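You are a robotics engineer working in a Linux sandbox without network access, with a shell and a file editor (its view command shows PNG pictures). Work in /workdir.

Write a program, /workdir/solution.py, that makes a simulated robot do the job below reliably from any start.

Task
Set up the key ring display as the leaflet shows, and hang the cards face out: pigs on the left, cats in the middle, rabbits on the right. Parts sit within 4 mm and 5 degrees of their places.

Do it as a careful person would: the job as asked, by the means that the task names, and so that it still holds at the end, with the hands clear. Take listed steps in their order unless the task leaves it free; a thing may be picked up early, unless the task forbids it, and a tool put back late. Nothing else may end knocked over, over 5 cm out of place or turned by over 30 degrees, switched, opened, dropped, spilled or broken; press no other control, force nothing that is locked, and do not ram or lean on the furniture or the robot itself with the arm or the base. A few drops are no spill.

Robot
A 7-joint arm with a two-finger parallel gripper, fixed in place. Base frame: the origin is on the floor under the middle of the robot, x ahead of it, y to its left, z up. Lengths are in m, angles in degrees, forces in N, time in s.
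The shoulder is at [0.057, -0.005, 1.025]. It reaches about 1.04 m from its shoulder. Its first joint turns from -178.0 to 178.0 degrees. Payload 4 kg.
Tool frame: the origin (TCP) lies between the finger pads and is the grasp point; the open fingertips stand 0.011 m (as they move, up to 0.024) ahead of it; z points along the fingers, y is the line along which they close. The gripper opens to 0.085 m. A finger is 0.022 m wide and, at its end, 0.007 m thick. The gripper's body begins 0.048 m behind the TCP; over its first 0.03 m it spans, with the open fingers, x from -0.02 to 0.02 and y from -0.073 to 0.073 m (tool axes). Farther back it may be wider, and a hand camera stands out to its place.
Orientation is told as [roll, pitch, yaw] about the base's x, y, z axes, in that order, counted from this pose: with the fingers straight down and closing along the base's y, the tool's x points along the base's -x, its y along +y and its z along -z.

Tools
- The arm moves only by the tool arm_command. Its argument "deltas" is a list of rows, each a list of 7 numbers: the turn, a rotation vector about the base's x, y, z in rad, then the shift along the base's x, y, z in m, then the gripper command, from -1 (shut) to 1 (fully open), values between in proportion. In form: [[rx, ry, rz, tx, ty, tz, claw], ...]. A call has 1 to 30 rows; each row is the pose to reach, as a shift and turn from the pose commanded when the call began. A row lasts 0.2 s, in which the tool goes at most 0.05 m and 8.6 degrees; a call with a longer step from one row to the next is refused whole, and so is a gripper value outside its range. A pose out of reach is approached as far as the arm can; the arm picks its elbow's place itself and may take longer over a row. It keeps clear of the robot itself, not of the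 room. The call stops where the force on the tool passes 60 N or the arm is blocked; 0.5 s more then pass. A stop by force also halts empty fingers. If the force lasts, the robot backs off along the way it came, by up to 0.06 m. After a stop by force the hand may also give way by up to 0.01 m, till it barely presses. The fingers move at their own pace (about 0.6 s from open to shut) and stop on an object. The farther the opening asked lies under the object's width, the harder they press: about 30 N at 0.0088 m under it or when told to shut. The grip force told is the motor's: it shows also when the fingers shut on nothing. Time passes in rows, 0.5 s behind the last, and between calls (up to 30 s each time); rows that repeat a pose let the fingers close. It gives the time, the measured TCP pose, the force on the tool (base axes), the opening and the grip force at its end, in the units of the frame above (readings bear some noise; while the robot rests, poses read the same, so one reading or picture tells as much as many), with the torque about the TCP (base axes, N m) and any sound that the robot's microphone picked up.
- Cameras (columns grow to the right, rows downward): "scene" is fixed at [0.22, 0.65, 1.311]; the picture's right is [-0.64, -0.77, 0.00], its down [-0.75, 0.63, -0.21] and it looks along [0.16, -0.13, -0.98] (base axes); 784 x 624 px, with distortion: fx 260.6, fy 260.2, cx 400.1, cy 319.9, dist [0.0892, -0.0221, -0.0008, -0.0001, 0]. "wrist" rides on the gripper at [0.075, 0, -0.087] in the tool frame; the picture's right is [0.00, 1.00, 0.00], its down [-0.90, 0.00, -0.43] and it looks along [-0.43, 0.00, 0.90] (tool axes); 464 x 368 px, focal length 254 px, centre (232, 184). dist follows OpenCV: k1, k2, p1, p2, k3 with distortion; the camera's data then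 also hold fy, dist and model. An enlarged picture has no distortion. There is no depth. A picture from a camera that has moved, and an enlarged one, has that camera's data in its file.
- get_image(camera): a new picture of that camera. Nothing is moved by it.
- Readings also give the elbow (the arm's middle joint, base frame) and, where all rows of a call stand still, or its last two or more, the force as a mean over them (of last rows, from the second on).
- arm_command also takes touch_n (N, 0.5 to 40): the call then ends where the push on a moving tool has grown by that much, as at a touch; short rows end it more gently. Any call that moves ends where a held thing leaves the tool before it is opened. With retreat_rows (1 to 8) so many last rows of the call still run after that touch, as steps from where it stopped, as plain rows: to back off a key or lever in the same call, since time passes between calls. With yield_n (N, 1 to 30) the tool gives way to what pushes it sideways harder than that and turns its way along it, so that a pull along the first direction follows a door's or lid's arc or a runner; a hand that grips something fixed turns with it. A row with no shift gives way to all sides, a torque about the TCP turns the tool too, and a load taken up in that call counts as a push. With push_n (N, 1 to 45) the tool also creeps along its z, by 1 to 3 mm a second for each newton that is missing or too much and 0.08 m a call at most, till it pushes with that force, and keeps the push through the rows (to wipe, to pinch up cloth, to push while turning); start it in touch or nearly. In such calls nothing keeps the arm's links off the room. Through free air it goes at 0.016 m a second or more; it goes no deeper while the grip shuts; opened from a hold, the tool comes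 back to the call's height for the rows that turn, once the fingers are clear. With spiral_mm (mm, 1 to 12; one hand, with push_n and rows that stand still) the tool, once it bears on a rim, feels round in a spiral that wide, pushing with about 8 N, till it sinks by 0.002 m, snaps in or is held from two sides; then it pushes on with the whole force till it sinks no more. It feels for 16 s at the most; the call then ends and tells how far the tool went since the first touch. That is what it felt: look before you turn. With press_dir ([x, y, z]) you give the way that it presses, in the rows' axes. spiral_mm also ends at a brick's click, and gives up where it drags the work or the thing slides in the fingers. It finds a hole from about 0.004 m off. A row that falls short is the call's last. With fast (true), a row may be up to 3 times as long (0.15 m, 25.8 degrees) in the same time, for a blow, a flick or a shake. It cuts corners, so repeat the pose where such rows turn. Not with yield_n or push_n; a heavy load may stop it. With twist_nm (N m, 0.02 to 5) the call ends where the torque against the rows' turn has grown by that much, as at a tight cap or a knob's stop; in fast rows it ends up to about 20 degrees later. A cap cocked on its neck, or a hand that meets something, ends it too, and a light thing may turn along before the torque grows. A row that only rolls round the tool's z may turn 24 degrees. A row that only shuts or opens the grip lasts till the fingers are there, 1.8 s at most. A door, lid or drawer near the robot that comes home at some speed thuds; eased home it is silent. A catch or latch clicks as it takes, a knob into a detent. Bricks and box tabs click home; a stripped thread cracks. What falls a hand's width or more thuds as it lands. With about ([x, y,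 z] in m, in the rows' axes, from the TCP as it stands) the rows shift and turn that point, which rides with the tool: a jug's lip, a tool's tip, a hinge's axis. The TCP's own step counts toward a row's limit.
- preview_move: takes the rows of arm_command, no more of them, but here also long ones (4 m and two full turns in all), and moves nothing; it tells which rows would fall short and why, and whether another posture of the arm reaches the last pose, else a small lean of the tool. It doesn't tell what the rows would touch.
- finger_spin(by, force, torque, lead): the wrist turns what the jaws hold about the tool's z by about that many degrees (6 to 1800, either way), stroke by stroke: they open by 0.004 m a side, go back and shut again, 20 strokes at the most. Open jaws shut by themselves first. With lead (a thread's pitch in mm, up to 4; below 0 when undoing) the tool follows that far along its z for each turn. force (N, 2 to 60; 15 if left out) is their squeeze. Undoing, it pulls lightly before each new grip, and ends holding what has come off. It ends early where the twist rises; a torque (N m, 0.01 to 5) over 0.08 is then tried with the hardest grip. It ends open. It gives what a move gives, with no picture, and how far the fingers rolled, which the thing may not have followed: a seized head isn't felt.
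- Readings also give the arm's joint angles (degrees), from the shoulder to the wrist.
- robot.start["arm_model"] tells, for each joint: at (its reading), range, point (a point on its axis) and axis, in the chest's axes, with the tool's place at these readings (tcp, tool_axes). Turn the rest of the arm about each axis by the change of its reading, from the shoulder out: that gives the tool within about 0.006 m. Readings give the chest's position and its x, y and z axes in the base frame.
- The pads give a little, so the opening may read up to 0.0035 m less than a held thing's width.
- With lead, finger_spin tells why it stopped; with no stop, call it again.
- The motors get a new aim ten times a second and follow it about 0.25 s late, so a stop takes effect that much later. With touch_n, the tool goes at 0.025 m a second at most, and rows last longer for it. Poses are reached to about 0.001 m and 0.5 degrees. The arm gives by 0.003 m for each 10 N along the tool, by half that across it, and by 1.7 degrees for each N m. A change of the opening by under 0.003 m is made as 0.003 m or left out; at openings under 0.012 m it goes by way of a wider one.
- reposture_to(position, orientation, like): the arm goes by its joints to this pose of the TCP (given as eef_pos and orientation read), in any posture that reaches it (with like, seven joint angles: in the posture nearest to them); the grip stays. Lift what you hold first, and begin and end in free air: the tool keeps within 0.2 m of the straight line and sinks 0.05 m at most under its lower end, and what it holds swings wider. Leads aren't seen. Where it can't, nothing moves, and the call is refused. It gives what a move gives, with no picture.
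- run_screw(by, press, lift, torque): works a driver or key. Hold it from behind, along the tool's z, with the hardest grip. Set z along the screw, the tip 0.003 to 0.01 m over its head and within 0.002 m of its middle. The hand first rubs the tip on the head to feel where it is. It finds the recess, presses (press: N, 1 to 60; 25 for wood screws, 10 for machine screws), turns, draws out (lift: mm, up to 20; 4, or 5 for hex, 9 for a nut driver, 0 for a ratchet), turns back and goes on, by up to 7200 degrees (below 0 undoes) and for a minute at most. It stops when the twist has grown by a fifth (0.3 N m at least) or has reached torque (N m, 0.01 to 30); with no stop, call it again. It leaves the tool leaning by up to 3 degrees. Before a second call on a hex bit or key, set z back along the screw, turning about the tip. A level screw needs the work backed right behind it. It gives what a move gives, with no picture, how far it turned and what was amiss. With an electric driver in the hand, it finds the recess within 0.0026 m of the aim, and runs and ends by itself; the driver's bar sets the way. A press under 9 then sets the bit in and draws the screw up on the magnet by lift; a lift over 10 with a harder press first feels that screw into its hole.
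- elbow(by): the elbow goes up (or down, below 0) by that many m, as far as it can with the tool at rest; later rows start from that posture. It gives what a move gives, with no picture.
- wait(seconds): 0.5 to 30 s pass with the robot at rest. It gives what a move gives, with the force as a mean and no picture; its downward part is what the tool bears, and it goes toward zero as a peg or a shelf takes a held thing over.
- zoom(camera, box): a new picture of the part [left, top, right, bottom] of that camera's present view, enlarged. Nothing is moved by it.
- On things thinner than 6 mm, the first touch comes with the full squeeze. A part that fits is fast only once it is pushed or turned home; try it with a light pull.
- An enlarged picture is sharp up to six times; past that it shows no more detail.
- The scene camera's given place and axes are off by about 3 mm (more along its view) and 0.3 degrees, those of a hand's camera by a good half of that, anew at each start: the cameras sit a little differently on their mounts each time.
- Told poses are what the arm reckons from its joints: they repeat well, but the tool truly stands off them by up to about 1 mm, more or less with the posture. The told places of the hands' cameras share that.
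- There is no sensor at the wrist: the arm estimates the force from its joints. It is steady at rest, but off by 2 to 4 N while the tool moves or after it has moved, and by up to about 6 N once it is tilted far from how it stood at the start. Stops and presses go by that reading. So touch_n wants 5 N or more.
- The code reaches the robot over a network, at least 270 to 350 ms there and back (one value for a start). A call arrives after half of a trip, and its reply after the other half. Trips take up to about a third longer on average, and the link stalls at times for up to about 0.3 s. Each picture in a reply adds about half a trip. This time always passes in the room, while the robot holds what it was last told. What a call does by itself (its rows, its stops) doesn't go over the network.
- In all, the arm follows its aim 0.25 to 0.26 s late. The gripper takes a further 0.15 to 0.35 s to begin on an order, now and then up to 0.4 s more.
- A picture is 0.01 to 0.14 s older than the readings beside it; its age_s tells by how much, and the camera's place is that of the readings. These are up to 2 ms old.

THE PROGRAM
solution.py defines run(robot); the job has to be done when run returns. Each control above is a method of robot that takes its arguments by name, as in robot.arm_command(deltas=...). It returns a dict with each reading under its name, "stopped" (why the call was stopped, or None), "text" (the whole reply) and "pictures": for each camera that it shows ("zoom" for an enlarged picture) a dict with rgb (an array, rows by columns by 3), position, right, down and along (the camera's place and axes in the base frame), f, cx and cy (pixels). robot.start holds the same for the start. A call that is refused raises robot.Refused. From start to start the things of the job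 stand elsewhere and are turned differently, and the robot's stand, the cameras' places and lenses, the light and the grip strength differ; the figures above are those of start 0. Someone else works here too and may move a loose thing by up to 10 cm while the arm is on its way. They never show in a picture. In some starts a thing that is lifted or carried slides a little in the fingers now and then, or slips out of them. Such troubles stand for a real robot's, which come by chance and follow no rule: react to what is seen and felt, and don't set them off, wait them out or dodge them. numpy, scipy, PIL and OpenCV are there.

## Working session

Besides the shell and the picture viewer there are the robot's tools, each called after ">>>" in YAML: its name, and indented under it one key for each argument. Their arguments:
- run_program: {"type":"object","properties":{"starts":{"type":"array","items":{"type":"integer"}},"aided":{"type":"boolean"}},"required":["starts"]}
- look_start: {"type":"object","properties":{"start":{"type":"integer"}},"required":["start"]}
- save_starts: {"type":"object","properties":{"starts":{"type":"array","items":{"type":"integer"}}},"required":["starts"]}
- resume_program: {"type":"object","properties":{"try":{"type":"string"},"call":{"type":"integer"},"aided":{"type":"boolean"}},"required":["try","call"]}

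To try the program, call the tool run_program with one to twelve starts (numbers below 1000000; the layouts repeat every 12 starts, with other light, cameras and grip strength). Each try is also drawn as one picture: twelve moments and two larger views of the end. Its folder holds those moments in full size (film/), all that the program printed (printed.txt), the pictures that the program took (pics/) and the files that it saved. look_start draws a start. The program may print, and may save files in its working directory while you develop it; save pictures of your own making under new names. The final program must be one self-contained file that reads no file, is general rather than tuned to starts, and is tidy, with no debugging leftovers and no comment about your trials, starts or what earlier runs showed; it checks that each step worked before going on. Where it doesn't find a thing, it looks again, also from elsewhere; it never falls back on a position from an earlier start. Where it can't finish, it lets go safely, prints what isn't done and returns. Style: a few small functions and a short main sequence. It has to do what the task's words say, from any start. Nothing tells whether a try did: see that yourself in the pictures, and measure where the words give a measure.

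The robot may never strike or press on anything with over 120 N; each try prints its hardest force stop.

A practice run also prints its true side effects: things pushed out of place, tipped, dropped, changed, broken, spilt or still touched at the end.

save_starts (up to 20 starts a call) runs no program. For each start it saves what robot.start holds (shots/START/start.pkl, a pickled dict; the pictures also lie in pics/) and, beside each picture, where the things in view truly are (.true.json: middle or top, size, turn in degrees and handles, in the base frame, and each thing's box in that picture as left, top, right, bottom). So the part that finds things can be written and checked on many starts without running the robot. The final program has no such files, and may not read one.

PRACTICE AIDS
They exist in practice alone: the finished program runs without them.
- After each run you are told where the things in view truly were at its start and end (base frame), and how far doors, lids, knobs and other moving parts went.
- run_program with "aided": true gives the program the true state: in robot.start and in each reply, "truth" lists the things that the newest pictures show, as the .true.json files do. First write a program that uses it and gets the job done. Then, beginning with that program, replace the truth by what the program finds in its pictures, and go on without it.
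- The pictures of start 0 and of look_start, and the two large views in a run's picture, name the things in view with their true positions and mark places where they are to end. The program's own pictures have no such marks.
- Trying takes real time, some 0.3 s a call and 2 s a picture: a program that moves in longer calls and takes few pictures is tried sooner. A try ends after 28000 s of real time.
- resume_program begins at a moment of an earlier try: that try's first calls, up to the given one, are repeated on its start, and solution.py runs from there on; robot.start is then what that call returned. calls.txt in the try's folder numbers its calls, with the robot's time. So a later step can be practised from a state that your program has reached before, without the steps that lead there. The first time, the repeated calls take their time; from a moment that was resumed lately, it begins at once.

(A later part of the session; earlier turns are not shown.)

```bash
cd /workdir && wc -l src/* && ls runs | tail -20
```

```text
   184 src/a_geometry.py
   101 src/b_kinematics.py
   207 src/c_motion.py
   107 src/d_shapes.py
   143 src/e_kit.py
   302 src/f_vision.py
   204 src/g_bench.py
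   114 src/h_camera.py
   306 src/i_plan.py
   367 src/j_look.py
   324 src/k_handle.py
   110 src/l_job.py
  2469 total
058_start16
058_start17
058_start19
058_start22
058_start23
058_start33
059_start33
060_start33
061_start15
062_start15
064_start24
065_start24
066_start24
066_start25
066_start26
066_start28
066_start30
066_start31
066_start32
066_start34
```

```bash
cd /workdir && for s in 24 25 26 28 30 31 32 34; do echo "=== $s"; grep -E "CHAOS|TROUBLE" runs/066_start$s/log.txt | cut -c1-200; done
```

```text
=== 24
145 262s CHAOS drop header[-277 -40 104] x[-1 0 0.1] z[0.1 0 1]
147 265s TROUBLE Slipped('a thing slipped out of the fingers') ['carry_out', 'free', '<genexpr>', 'park', 'bring', 'put', 'travel', 'reach', '<genexpr>', 'reposture', 'call', 'fingers', 'rows', 'note'
169 297s TROUBLE Trouble('the rack is not to be seen') ['lo', 'look_over', 'take_stock', 'reframe', 'one']
190 363s TROUBLE Trouble('the rack is not to be seen') ['lo', 'look_over', 'take_stock', 'reframe', 'one']
212 418s TROUBLE Trouble('the rack is not to be seen') ['lo', 'look_over', 'take_stock', 'reframe', 'one']
364 708s TROUBLE Trouble('the panel has been moved') ['carry_out', 'bring', 'read', 'sight']
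412 826s CHAOS drop panel[-335 43 184] x[1 0.2 0] z[0.1 -0.2 1]
414 830s TROUBLE Slipped('a thing slipped out of the fingers') ['carry_out', 'bring', 'put', 'travel', 'reach', '<genexpr>', 'reposture', 'call', 'fingers', 'rows', 'note']
442 907s TROUBLE Trouble('the rack is not to be seen') ['lo', 'look_over', 'take_stock', 'reframe', 'one']
470 970s TROUBLE Trouble('the rack is not to be seen') ['lo', 'look_over', 'take_stock', 'reframe', 'one']
502 1038s TROUBLE Trouble('the rack is not to be seen') ['lo', 'look_over', 'take_stock', 'reframe', 'one']
528 1097s TROUBLE Trouble('the rack is not to be seen') ['lo', 'look_over', 'take_stock', 'reframe', 'one']
=== 25
77 152s CHAOS drop header[-154 216 96] x[1 -0.2 0] z[-0.2 -1 -0.1]
79 154s TROUBLE Slipped('a thing slipped out of the fingers') ['set_plinth', '<genexpr>', 'park', 'bring', 'put', 'travel', 'reach', '<genexpr>', 'reposture', 'call', 'fingers', 'rows', 'note']
159 272s CHAOS drop post[-266 -59 92] x[-0.1 -0.2 1] z[-1 -0.1 -0.1]
161 274s TROUBLE Slipped('a thing slipped out of the fingers') ['carry_out', 'bring', 'put', 'travel', 'reach', '<genexpr>', 'reposture', 'call', 'fingers', 'rows', 'note']
226 408s TROUBLE Trouble('the post is not where it was thought to be') ['carry_out', 'bring', 'pick', 'sight', 'refit', 'track']
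518 880s CHAOS drop finial[132 -135 107] x[-0.7 -0.7 0.1] z[0 0.1 1]
520 882s TROUBLE Slipped('a thing slipped out of the fingers') ['carry_out', 'bring', 'put', 'travel', 'reach', '<genexpr>', 'reposture', 'call', 'fingers', 'rows', 'note']
666 1135s CHAOS drop peg[161 -62 117] x[0.9 -0.3 -0.3] z[0 -0.8 0.6]
668 1139s TROUBLE Slipped('a thing slipped out of the fingers') ['carry_out', 'bring', 'put', 'travel', 'reach', '<genexpr>', 'reposture', 'call', 'fingers', 'rows', 'note']
1068 1857s CHAOS drop pink card[229 142 47] x[1 0 0.2] z[-0.1 -0.9 0.5]
1070 1861s TROUBLE Slipped('a thing slipped out of the fingers') ['carry_out', 'bring', 'put', 'travel', 'reach', 'leave', 'line', 'follow', 'rows', 'call', 'fingers', 'rows', 'note']
=== 26
107 195s CHAOS drop post[-290 -61 15] x[0 0 1] z[-1 0 0]
109 198s TROUBLE Slipped('chaos') ['carry_out', 'bring', 'pick', 'line', 'follow', 'rows', 'call']
327 527s CHAOS drop finial[85 -33 112] x[0.5 0.9 0] z[0 0 1]
329 530s TROUBLE Slipped('a thing slipped out of the fingers') ['carry_out', 'bring', 'put', 'travel', 'reach', '<genexpr>', 'reposture', 'call', 'fingers', 'rows', 'note']
666 1054s CHAOS drop peg[270 -135 88] x[0.6 -0.8 0] z[-0.2 -0.1 1]
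668 1057s TROUBLE Slipped('a thing slipped out of the fingers') ['carry_out', 'bring', 'put', 'travel', 'reach', '<genexpr>', 'reposture', 'call', 'fingers', 'rows', 'note']
789 1314s TROUBLE Trouble('a peg is not to be seen') ['carry_out']
874 1491s TROUBLE Trouble('a peg is not to be seen') ['carry_out']
950 1667s TROUBLE Trouble('a peg is not to be seen') ['carry_out']
1037 1858s TROUBLE Trouble('a peg is not to be seen') ['carry_out']
1134 2070s TROUBLE Trouble('a peg is not to be seen') ['carry_out']
1225 2286s TROUBLE Trouble('a peg is not to be seen') ['carry_out']
=== 28
188 307s CHAOS drop panel[-283 50 120] x[1 -0.1 0] z[0 0.1 1]
190 309s TROUBLE Slipped('a thing slipped out of the fingers') ['carry_out', 'bring', 'put', 'travel', 'reach', '<genexpr>', 'reposture', 'call', 'fingers', 'rows', 'note']
313 567s TROUBLE Trouble('the panel has been moved') ['carry_out', 'bring', 'read', 'sight']
384 698s TROUBLE Slipped('a thing slipped out of the fingers') ['carry_out', 'bring', 'put', 'travel', 'reach', '<genexpr>', 'reposture', 'note']
420 799s TROUBLE Trouble('the panel has been moved') ['carry_out', 'bring', 'read', 'sight']
570 1151s TROUBLE Trouble('the panel is not where it was thought to be') ['carry_out', 'bring', 'read', 'sight', 'refit', 'track']
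603 1213s TROUBLE Trouble('the panel has been moved') ['carry_out', 'bring', 'pick', 'sight']
650 1313s TROUBLE Trouble("the panel can't be reached") ['carry_out', 'free']
=== 30
169 282s CHAOS drop post[-75 -105 110] x[1 0 0] z[0 0 1]
171 285s TROUBLE Slipped('chaos') ['carry_out', 'bring', 'pick', 'line', 'follow', 'rows', 'call']
246 442s CHAOS drop panel[-258 20 125] x[1 -0.2 0] z[0 0.2 1]
248 445s TROUBLE Slipped('a thing slipped out of the fingers') ['carry_out', 'bring', 'put', 'travel', 'reach', '<genexpr>', 'reposture', 'call', 'fingers', 'rows', 'note']
361 669s TROUBLE Trouble('the panel could not be taken') ['carry_out', 'bring', 'pick']
419 798s CHAOS drop header[-320 -44 84] x[-1 -0.1 0] z[0 0 1]
421 800s TROUBLE Slipped('a thing slipped out of the fingers') ['carry_out', 'free', '<genexpr>', 'park', 'bring', 'put', 'travel', 'reach', '<genexpr>', 'reposture', 'call', 'fingers', 'rows', 'note'
638 1250s CHAOS drop finial[453 -23 102] x[1 0 0] z[0 0.1 1]
640 1253s TROUBLE Slipped('a thing slipped out of the fingers') ['carry_out', 'bring', 'put', 'travel', 'reach', '<genexpr>', 'reposture', 'call', 'fingers', 'rows', 'note']
716 1399s TROUBLE Trouble("the finial can't be reached") ['carry_out', 'free']
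751 1475s TROUBLE Trouble("the finial can't be reached") ['carry_out', 'free']
788 1565s TROUBLE Trouble("the finial can't be reached") ['carry_out', 'free']
823 1664s TROUBLE Trouble("the finial can't be reached") ['carry_out', 'free']
859 1747s TROUBLE Trouble("the finial can't be reached") ['carry_out', 'free']
898 1847s TROUBLE Trouble("the finial can't be reached") ['carry_out', 'free']
=== 31
214 343s CHAOS drop panel[-51 95 314] x[1 0 0] z[0 -0.1 1]
216 346s TROUBLE Slipped('a thing slipped out of the fingers') ['carry_out', 'bring', 'put', 'travel', 'reach', '<genexpr>', 'reposture', 'call', 'fingers', 'rows', 'note']
398 739s TROUBLE Trouble("the panel can't be reached") ['carry_out']
461 933s TROUBLE Trouble('the panel has gone astray') ['carry_out', 'free', 'shove']
593 1263s TROUBLE Trouble("the panel can't be reached") ['carry_out']
706 1517s TROUBLE Trouble('the panel has gone astray') ['carry_out', 'free', 'shove']
830 1782s TROUBLE Trouble("the panel can't be reached") ['carry_out']
928 2016s TROUBLE Refused('row 1 steps farther than a row can; nothing moved') ['carry_out', 'bring', 'pick', 'feel', 'follow', 'rows', 'call', 'call', '_answer']
=== 32
76 183s CHAOS drop post[-261 -133 73] x[0.1 0.3 1] z[-1 0.1 0.1]
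78 184s TROUBLE Slipped('a thing slipped out of the fingers') ['carry_out', 'bring', 'put', 'travel', 'reach', '<genexpr>', 'reposture', 'call', 'fingers', 'rows', 'note']
145 281s TROUBLE Trouble('the plinth is not where it was thought to be') ['carry_out', 'bring', 'put', 'check_mouths', 'follow_place', 'follow', 'track']
249 509s TROUBLE Trouble('a post is not to be seen') ['carry_out']
296 585s TROUBLE Trouble('a post is not to be seen') ['carry_out']
347 658s TROUBLE Trouble('a post is not to be seen') ['carry_out']
390 722s TROUBLE Trouble('a post is not to be seen') ['carry_out']
437 819s TROUBLE Trouble('a post is not to be seen') ['carry_out']
478 905s TROUBLE Trouble('a post is not to be seen') ['carry_out']
=== 34
76 159s CHAOS drop header[-158 -90 90] x[-0.1 -1 0] z[0 0 1]
78 161s TROUBLE Slipped('a thing slipped out of the fingers') ['set_plinth', '<genexpr>', 'park', 'bring', 'put', 'travel', 'reach', '<genexpr>', 'reposture', 'call', 'fingers', 'rows', 'note']
216 370s TROUBLE Trouble('the header did not go in') ['set_plinth', '<genexpr>', 'park', 'bring', 'put']
449 769s CHAOS drop panel[-269 117 147] x[1 0 0] z[0 0 1]
451 772s TROUBLE Slipped('a thing slipped out of the fingers') ['carry_out', 'bring', 'put', 'travel', 'reach', '<genexpr>', 'reposture', 'call', 'fingers', 'rows', 'note']
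600 1023s TROUBLE Trouble('the finial has been moved') ['carry_out', 'bring', 'pick', 'sight']
645 1118s CHAOS drop finial[294 -27 64] x[-0.1 -1 0] z[0 0 1]
647 1120s TROUBLE Slipped('a thing slipped out of the fingers') ['carry_out', 'bring', 'put', 'travel', 'reach', 'leave', 'line', 'follow', 'rows', 'call', 'fingers', 'rows', 'note']
879 1520s CHAOS drop pink card[296 101 133] x[1 0.1 0] z[0 -0.2 1]
881 1522s TROUBLE Slipped('a thing slipped out of the fingers') ['carry_out', 'bring', 'put', 'travel', 'reach', '<genexpr>', 'reposture', 'call', 'fingers', 'rows', 'note']
1003 1783s TROUBLE Slipped('a thing slipped out of the fingers') ['carry_out', 'bring', 'put', 'travel', 'reach', '<genexpr>', 'reposture', 'note']
1189 2174s TROUBLE Trouble('the yellow card is not where it was thought to be') ['carry_out', 'bring', 'put', 'check_seat', 'refit', 'track']
1302 2431s CHAOS drop blue card[326 107 205] x[-1 0.2 0.2] z[0.1 0.9 -0.3]
1304 2434s TROUBLE Slipped('a thing slipped out of the fingers') ['carry_out', 'bring', 'put', 'travel', 'reach', '<genexpr>', 'reposture', 'call', 'fingers', 'rows', 'note']
1398 2629s TROUBLE Slipped('a thing slipped out of the fingers') ['carry_out', 'bring', 'pick', 'line', 'follow', 'rows', 'note']
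1484 2787s TROUBLE Trouble('the peg is not where it was thought to be') ['carry_out', 'bring', 'put', 'check_mouths', 'refit', 'track']
1747 3277s CHAOS drop pink card[-118 -99 43] x[0 -1 -0.1] z[1 0 0.1]
1749 3279s TROUBLE Slipped('a thing slipped out of the fingers') ['carry_out', 'bring', 'put', 'travel', 'reach', '<genexpr>', 'reposture', 'call', 'fingers', 'rows', 'note']
1907 3596s TROUBLE Trouble('the arm fell short of a pose') ['carry_out', 'bring', 'put', 'insert', 'go']
2031 3910s TROUBLE Trouble('the yellow card does not sit right') ['carry_out', 'bring', 'put', 'check_seat']
2140 4123s TROUBLE Trouble('the yellow card does not sit right') ['carry_out', 'bring', 'put', 'check_seat']
```

```bash
cd /workdir
cat dev/hooks.py; cat src/l_job.py
```

```text
# ======== dev hooks
import re, os, pickle, time, traceback, sys
np.set_printoptions(linewidth=250, suppress=True, precision=2)
NAMED = {q.shape.name: q for q in KINDS}
class DEV: calls = 0; t0 = time.time(); depth = 0; nfit = 0; hands = None; log = None; troubles = 0; t = 0
CH = np.random.default_rng(int(re.sub(r'\D', '', os.path.basename(os.getcwd())) or 0)); PLAN = {k: CH.integers(n) for k, n in dict(post=4, anel=3, ader=2, nial=2, peg=5, card=6).items()}
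class Halt(BaseException): pass
def LOG(*a): print('%d %.0fs ' % (DEV.calls, time.time() - DEV.t0) + re.sub(r'\.(?=[ \]])', '', re.sub(r'(?<=[ \[]) +| +(?=\])', '', ' '.join(map(str, a)))).replace('-0 ', '0 ').replace('-0]', '0]'), file=DEV.log, flush=True)
def bf(T):
    L = inv(DEV.hands.bench.frame) @ T if DEV.hands else T
    return '%s x%s z%s' % ((origin(L) / MM).round().astype(int), L[:3, 0].round(1), L[:3, 2].round(1))
def overlay(v, s, T):
    im = np.ascontiguousarray(np.uint8(np.clip(v.rgb, 0, 255))[..., ::-1])
    m = apply(T, s.edges[:, 0]); e = s.edges[:, 1] @ T[:3, :3].T; e = unit(e) * np.minimum(norm(e, axis=1), 0.006)[:, None]
    ok = showing(s, apply(inv(T), v.eye[None]))[0] & v.sees(s, T, s.edges[:, 0])
    for a, b in zip(v.pixels(m - e / 4)[ok], v.pixels(m + e / 4)[ok]):
        if abs(a).max() < 5000: cv2.line(im, tuple(np.int32(a * 16)), tuple(np.int32(b * 16)), (255, 0, 0) if 'blue' not in s.name else (0, 0, 255), 1, cv2.LINE_AA, 4)
    return im
WORDS = {'pink card': 'pig', 'yellow card': 'cat', 'blue card': 'rabbit', 'peg': 'wooden peg', 'panel': 'peg panel', 'post': 'post', 'plinth': 'plinth', 'header': 'header', 'finial': 'finial'}
def err(kind, T, axes):
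    c = [np.array(t['centre']) for t in getattr(DEV, 'truth', None) or [] if WORDS.get(kind.shape.name, '?') in t['name'] and 'centre' in t]
    mid = origin(T @ (at(z=-3.4) if kind is FINIAL else at(y=-6.3) if kind in CARDS else EYE))
    return 'ERR %s' % ((min((mid - q for q in c), key=norm) @ DEV.hands.bench.frame[:3, :3]) / MM).round(1) if c else ''
def FITLOG(kind, start, best, views, shares, ok, axes):
    if kind is None: return LOG(start)
    if views and views[0].size[0] > 500: return
    DEV.nfit += 1; d = (step_between(start, best).reshape(2, 3) @ axes)
    LOG('fit#%d' % DEV.nfit, kind.shape.name, shares[:2], np.degrees(d[0]).round(1), (d[1] / MM).round(1), err(kind, best, axes))
    if views and views[0].size[0] < 500:
        cv2.imwrite('fits/%d.jpg' % DEV.nfit, np.hstack([overlay(v, kind.shape, best) for v in views]))
        pickle.dump((kind.shape.name, start, best, axes, [(cv2.imencode('.png', v.raw)[1], v.camera, v.f, v.centre, v.white, v.scr) for v in views]), open('fits/%d.pkl' % DEV.nfit, 'wb'))
_vi, _vs = View.__init__, View.screen
def vi(self, rgb, camera, f, centre, white, hand=NO_BOXES): self.scr = NO_BOXES; self.hand = hand; _vi(self, rgb, camera, f, centre, white, hand); self.raw, self.white = np.uint8(rgb), white
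def vs(self, boxes, afresh=True): self.scr = np.concatenate([self.hand, boxes]) if afresh else np.concatenate([self.scr, boxes]); _vs(self, boxes, afresh)
View.__init__, View.screen = vi, vs
class Proxy:
    def __init__(self, robot): self.r, self.start, self.Refused = robot, robot.start, robot.Refused
    def __getattr__(self, name):
        def call(**k):
            arm = DEV.hands and DEV.hands.arm
            if CFG.get('chaos') and arm and arm.held and getattr(DEV, 'fuse', None) is not None and name in ('reposture_to', 'arm_command'):
                DEV.fuse -= 1 if name == 'reposture_to' else 0.3
                if DEV.fuse < 0 or DEV.place:
                    DEV.fuse = None
                    if name == 'reposture_to':
                        with suppress(Trouble): arm.reposture(arm.joints + CH.uniform(0.15, 0.9) * (np.array(k['like']) - arm.joints))
                    if arm.held:
                        LOG('CHAOS drop', brief(arm.held)); asked = arm.asked; arm.fingers(min(arm.width + 0.012, OPEN)); arm.fingers(asked)
                    raise Slipped('chaos')
            DEV.calls += 1
            try: r = getattr(self.r, name)(**k)
            except self.Refused as e: DEV.calls -= 1; LOG('REFUSED', name, str(e)[:150]); raise
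            if r.get('stopped') or ('touch_n' in k and norm(r['force'])>4.5) or 'thud' in r['text']:
                LOG(name, len(k.get('deltas', [])), 'F', np.round(r['force'], 1), 'w%.1f' % (r['width'] / MM), 'STOP ' + str(r['stopped'])[8:44] if r.get('stopped') else '', 'THUD' * ('thud' in r['text']))
            if name not in ('zoom', 'get_image'):
                print(DEV.calls, name[:3], len(k.get('deltas', [])), 'dt%.1f' % (r['t'] - DEV.t), (np.array(k['deltas'][-1][3:6]) / MM).round(1) if 'deltas' in k else '', (np.array(r['eef_pos']) / MM).round(1), np.round(r['orientation'], 1), 'q', np.round(r['joint angles']).astype(int), 'F', np.round(r['force'], 1), 'w%.1f' % (r['width'] / MM), r['stopped'] or '', file=DEV.log2, flush=True)
                if CFG.get('film', 0) and DEV.calls >= CFG['film']: self.r.get_image(camera='wrist')
            DEV.t = r.get('t', DEV.t); DEV.truth = r.get('truth')
            if DEV.calls >= CFG.get('until', 1e9): raise Halt('until')
            if time.time() - DEV.t0 > CFG.get('limit', 3000): raise Halt('time')
            return r
        return call
def pegs():
    if not getattr(DEV, 'truth', None): return
    T = DEV.hands.arm.robot.r.get_image(camera='scene')['truth']; DEV.calls += 1
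    P = [t for t in T if 'plinth' in t['name']][0]; R = turn(Z, P['yaw'])[:3, :3]
    rows = sorted(((t['centre'][2] > 0.9, ((np.array(t['centre']) - P['centre']) @ R / MM).round(1), t.get('tilt')) for t in T if 'wooden peg' in t['name'] and t['centre'][2] > 0.82), key=lambda r: (r[0], r[1][0]))
    LOG('PEGS', *['%s %s' % (r[1][1:], r[2]) for r in rows])
def save(tag):
    h = DEV.hands; b = h.bench; ix = b.things.index
    st = dict(things=[(t.kind.shape.name, t.pose, t.doubtful) for t in b.things], placed={STEPS.index(s): ix(t) for s, t in b.placed.items() if t in b.things}, frame=b.frame,
              cam={k: v for k, v in vars(h.camera).items() if k != 'arm'}, held=ix(h.arm.held) if h.arm.held else None, hold=h.arm.hold, asked=h.arm.asked, width=h.width, tag=tag,
              joints=h.arm.joints, tool=h.arm.tool, armwidth=h.arm.width)
    pickle.dump(st, open('state/%d.pkl' % DEV.calls, 'wb'))
def restore(st, arm):
    e = Lookout.__new__(Lookout); e.arm, e.surveys = arm, 1; e.camera = HandCamera.__new__(HandCamera); vars(e.camera).update(st['cam'], arm=arm)
    e.bench = b = Bench(st['frame']); b.things = [Thing(NAMED[n], *P) for n, *P in st['things']]; b.placed = {STEPS[s]: b.things[t] for s, t in st['placed'].items()}
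    arm.gripped = arm.width; arm.asked, arm.hold, arm.held = st['asked'], st['hold'], None if st['held'] is None else b.things[st['held']]
    return e
def brief(a):
    if isinstance(a, Thing): return a.kind.shape.name + bf(a.pose)
    if isinstance(a, Place): return ('step%d ' % STEPS.index(a.drawn or a) if (a.drawn or a) in STEPS else 'slot ' if a.mouths else 'rest ') + a.kind.shape.name + (bf(a.pose) if a not in STEPS else '')
    if isinstance(a, Grip): return 'grip%.0f@%s z%s x%s' % (a.width / MM, (origin(a.pose @ shift(Z * fingertip(a.width))) / MM).round().astype(int), a.pose[:3, 2].round(1), a.pose[:3, 0].round(1))
    if isinstance(a, np.ndarray) and a.shape == (3,): return str((a / MM).round(1))
    return ''
def traced(owner, name, saves=False, result=False):
    f = getattr(owner, name) if owner else globals()[name]
    def g(*a, **k):
        if name == 'carry_out' and STEPS.index(a[1]) > 8: pegs()
        if saves: save(name)
        if name == 'carry_out' and STEPS.index(a[1]) > CFG.get('last', 99): raise Halt('last step')
        if not result: LOG(name, *map(brief, a))
        DEV.depth += 1
        if name in ('insert', 'grasp'): DEV.place = a[1] if name == 'insert' else None
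        try: r = f(*a, **k)
        finally: DEV.depth -= 1
        if name == 'grasp' and r and CFG.get('chaos') and a[2].width < 0.08:
            key = a[1].kind.shape.name[-4:]; DEV.fuse = None
            if key in PLAN:
                PLAN[key] -= 1
                if PLAN[key] < 0: DEV.fuse = CH.uniform(0.1, 1.6); PLAN[key] = CH.integers(2, 9) if key in ('card', 'peg') else 99
        if result: LOG(name, a[2] / MM if name == 'insert' else '', '->', r, 'w%.1f g%.0f' % (DEV.hands.arm.width / MM, DEV.hands.arm.reply['gripper_force']) if name == 'grasp' else '')
        return r
    setattr(owner, name, g) if owner else globals().update({name: g})
for n in ('carry_out', 'put', 'pick'): traced(Handler, n, True)
_wd = Handler.withdraw
def wd(self, kind, *first):
    if self.arm.held and getattr(DEV, 'place', None): LOG('release left %.1f' % (self.short_of(DEV.place) / MM))
    _wd(self, kind, *first)
Handler.withdraw = wd
for n in ('park', 'free', 'reseat', 'set_down', 'shove', 'scoop'): traced(Handler, n)
for n in ('grasp', 'insert'): traced(Handler, n, result=True)
for n in ('inspect', 'read', 'rummage'): traced(Lookout, n)
_ex = Lookout.examine
def ex(self, thing):
    was = brief(thing); r = _ex(self, thing); LOG('examine', was, '->', brief(thing) if r else 'GONE', err(thing.kind, thing.pose, None)); return r
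Lookout.examine = ex
traced(None, 'set_plinth', True); traced(None, 'drag')
_lo, _hi, _li, _bo, _run = Lookout.look_over, Handler.__init__, Lookout.__init__, back_off, run
def lo(self):
    if CFG.pop('skip', 0): return
    len(self.bench.placed) > 8 and pegs(); LOG('look_over'); _lo(self); save('looked'); LOG('missing', [k.shape.name for k in self.bench.missing()], 'undone', [STEPS.index(s) for s in undone(self.bench)])
def hi(self, *a):
    _hi(self, *a); DEV.hands = self
    if 'state' in CFG: self.width = CFG['st']['width']
def li(self, arm):
    if 'state' in CFG: CFG['st'] = pickle.load(open(CFG['state'], 'rb')); vars(self).update(vars(restore(CFG['st'], arm)))
    else: _li(self, arm)
def back_off(*a):
    LOG('TROUBLE', repr(sys.exc_info()[1]), [f.name for f in traceback.extract_tb(sys.exc_info()[2]) if f.name != 'g'][1:]); DEV.troubles += 1; save('trouble')
    n = len(DEV.hands.bench.placed); DEV.same = getattr(DEV, 'same', 0) + 1 if n == getattr(DEV, 'n', -1) else 1; DEV.n = n
    if DEV.troubles > CFG.get('troubles', 99) or DEV.same > CFG.get('same', 5): raise Halt('troubles')
    _bo(*a)
Lookout.look_over, Handler.__init__, Lookout.__init__ = lo, hi, li
def run(robot):
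    DEV.log, DEV.log2 = open('log.txt', 'w'), open('moves.txt', 'w'); os.makedirs('fits', exist_ok=True); os.makedirs('state', exist_ok=True); DEV.t0 = time.time(); DEV.calls = CFG.get('call', 0)
    import cProfile; prof = cProfile.Profile(time.process_time)
    if CFG.get('prof') and os.getcwd().endswith(str(CFG['prof'])): prof.enable()
    try: _run(Proxy(robot))
    except Halt as e: print('halt', e)
    except Exception: LOG(traceback.format_exc()); print(traceback.format_exc()[-300:])
    prof.disable(); CFG.get('prof') and prof.dump_stats('prof')
    LOG('END t', DEV.t); print('calls', DEV.calls, 'real', round(time.time() - DEV.t0), 'cpu', round(time.process_time()), 'troubles', DEV.troubles)
# ---------------------------------------------------------------- setting the plinth

WALL = 29.3 * MM
WALL_GRIPS = products(at(np.array([-110, 110]), 42.8), facing(-Z, X), HALF_TURNS[::3], shift(-Z * fingertip(WALL)))


def plinth_goal(bench):
    """Between the holders, facing the robot, where the hand gets at the display from the front and from above."""
    return bench.frame @ at(0, origin(inv(bench.frame) @ shift(SHOULDER))[1] / MM + 545, 15)


def drag_ways(bench, count=300):
    """Ways to slide the plinth to its goal, the best first: four poses each, and the loose things that are in the way."""
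    plinth = bench.one(PLINTH)
    start = level(plinth.pose)
    whole = step_between(start, plinth_goal(bench)) * [0, 0, 1, 1, 1, 0]
    knots = whole * np.sort(np.append(rng.uniform(0, 1, (count, 2)), [[0, 1]] * count, 1))[..., None]
    knots[:, 1:3] += rng.normal(size=(count, 2, 6)) * rng.uniform(0, 1, (count, 1, 1)) * [0, 0, 0.5, 0.06, 0.08, 0]
    ways = nudged(start, np.linspace(knots[:, :-1], knots[:, 1:], 20, axis=2).reshape(count, -1, 6))
    bodies, others = ways @ PLINTH.shape.boxes[0], [thing for thing in bench.things if thing is not plinth]
    room = np.array([clearance(bodies, thing.boxes) for thing in others]).T
    hit = room < np.array([min(0.012, clearance(bodies[:1, :1], thing.boxes)[0] - MM) for thing in others])
    cost = np.abs(np.diff(knots, axis=1)).sum(1) @ [0, 0, 0.3, 1, 1, 0] + 8 * (0.03 - np.maximum(room, 0.012)).sum(1)
    cost += hit @ [1 if thing.kind in GRIPS else 100 for thing in others]
    overhang = np.abs(origin(inv(bench.frame) @ ways)[..., 1])
    cost += 100 * (overhang.max(1) > np.maximum(overhang[:, 0] + MM, 0.14))
    return [(nudged(start, knots[k]), list(itertools.compress(others, hit[k]))) for k in np.argsort(cost) if cost[k] < 100]


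def drag_plan(bench):
    """The best way for the plinth that the arm can follow: its poses, the grip, and what has to be cleared away first."""
    for knots, in_the_way in drag_ways(bench)[:40]:
        way = np.concatenate([knots[:1]] + [straight(A, B, 8 * MM, 3) for A, B in zip(knots, knots[1:])])
        tools = way[None, ::3] @ WALL_GRIPS[:, None]
        room = clearance((tools[:, :, None] @ hand_boxes(WALL + 0.012)).reshape(len(tools), -1, 4, 4),
                         bench.boxes(bench.one(PLINTH), *in_the_way))
        cost = efforts(tools)[1].min(1) + np.where(room > 4 * MM, 30 * (0.03 - room), np.inf)
        if cost.min() < 3:
            return way, WALL_GRIPS[cost.argmin()], in_the_way
    raise Trouble("there is no way for the plinth")


def drag(hands, way, grip):
    """Slide the plinth along a way by the back wall of one of its sockets."""
    arm, eyes, plinth = hands.arm, hands.eyes, hands.bench.one(PLINTH)
    arm.fingers(WALL + 0.012)
    arm.travel(way[0] @ grip @ at(z=-70), eyes.obstacles(), way[::6] @ grip)
    eyes.sight(plinth, [], 3)
    if apart(plinth.pose, way[0])[0] > 8 * MM:
        return
    tools = level(plinth.pose) @ inv(way[0]) @ way @ grip
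    arm.go(tools[0] @ at(z=-25))
    hands.width = WALL + 5 * MM
    if arm.feel(tools[0], -Z, 4 * MM) and hands.grasp(plinth, Grip(grip, WALL, 0)):
        arm.follow(tools[1:], touch_n=20)
    hands.withdraw(PLINTH)
    eyes.inspect(plinth, 8)


def set_plinth(hands):
    """Slide the bare plinth to where the display is to stand."""
    bench = hands.bench
    for _ in range(8):
        distance, angle = apart(level(bench.one(PLINTH).pose), plinth_goal(bench))
        if distance < 0.012 and angle < 4:
            return
        way, grip, in_the_way = drag_plan(bench)
        zone = np.concatenate([way[::4] @ box(310, 145, 60), [way[-1] @ box(340, (-100, 90), 60)]])
        if not in_the_way:
            drag(hands, way, grip)
        elif not (any(hands.park(thing, zone) for thing in in_the_way) or any(map(hands.shove, in_the_way))):
            raise Trouble("the plinth's way can't be cleared")
    raise Trouble("the plinth does not get to its place")


# ---------------------------------------------------------------- the job

def back_off(hands):
    """After a trouble: take the hand into free air, put down what it holds, and forget what has been lost."""
    arm, bench = hands.arm, hands.bench
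    for put_down in (hands.park, hands.set_down, hands.set_down):
        with suppress(Trouble, arm.robot.Refused):
            bench.things = [thing for thing in bench.things if not thing.lost]
            if (outside := arm.clear_of(arm.tool, hands.eyes.obstacles())) is not arm.tool:
                arm.line(outside, 4 * MM, touch_n=15)
            if arm.held:
                put_down(arm.held)


def undone(bench):
    return [step for step in STEPS if step not in bench.placed]


def run(robot):
    hands = Handler(Lookout(Arm(robot)))
    for _ in range(25):
        try:
            hands.eyes.look_over()
            if not undone(hands.bench):
                print("The display is set up.")
                return
            if len(hands.bench.placed) == 1:
                set_plinth(hands)
            for step in undone(hands.bench):
                hands.carry_out(step)
                hands.firm_pegs()
        except (Trouble, robot.Refused) as trouble:
            print("Trouble:", trouble)
            back_off(hands)
    print("Not done:", ", ".join(step.kind.shape.name for step in undone(hands.bench)))
```

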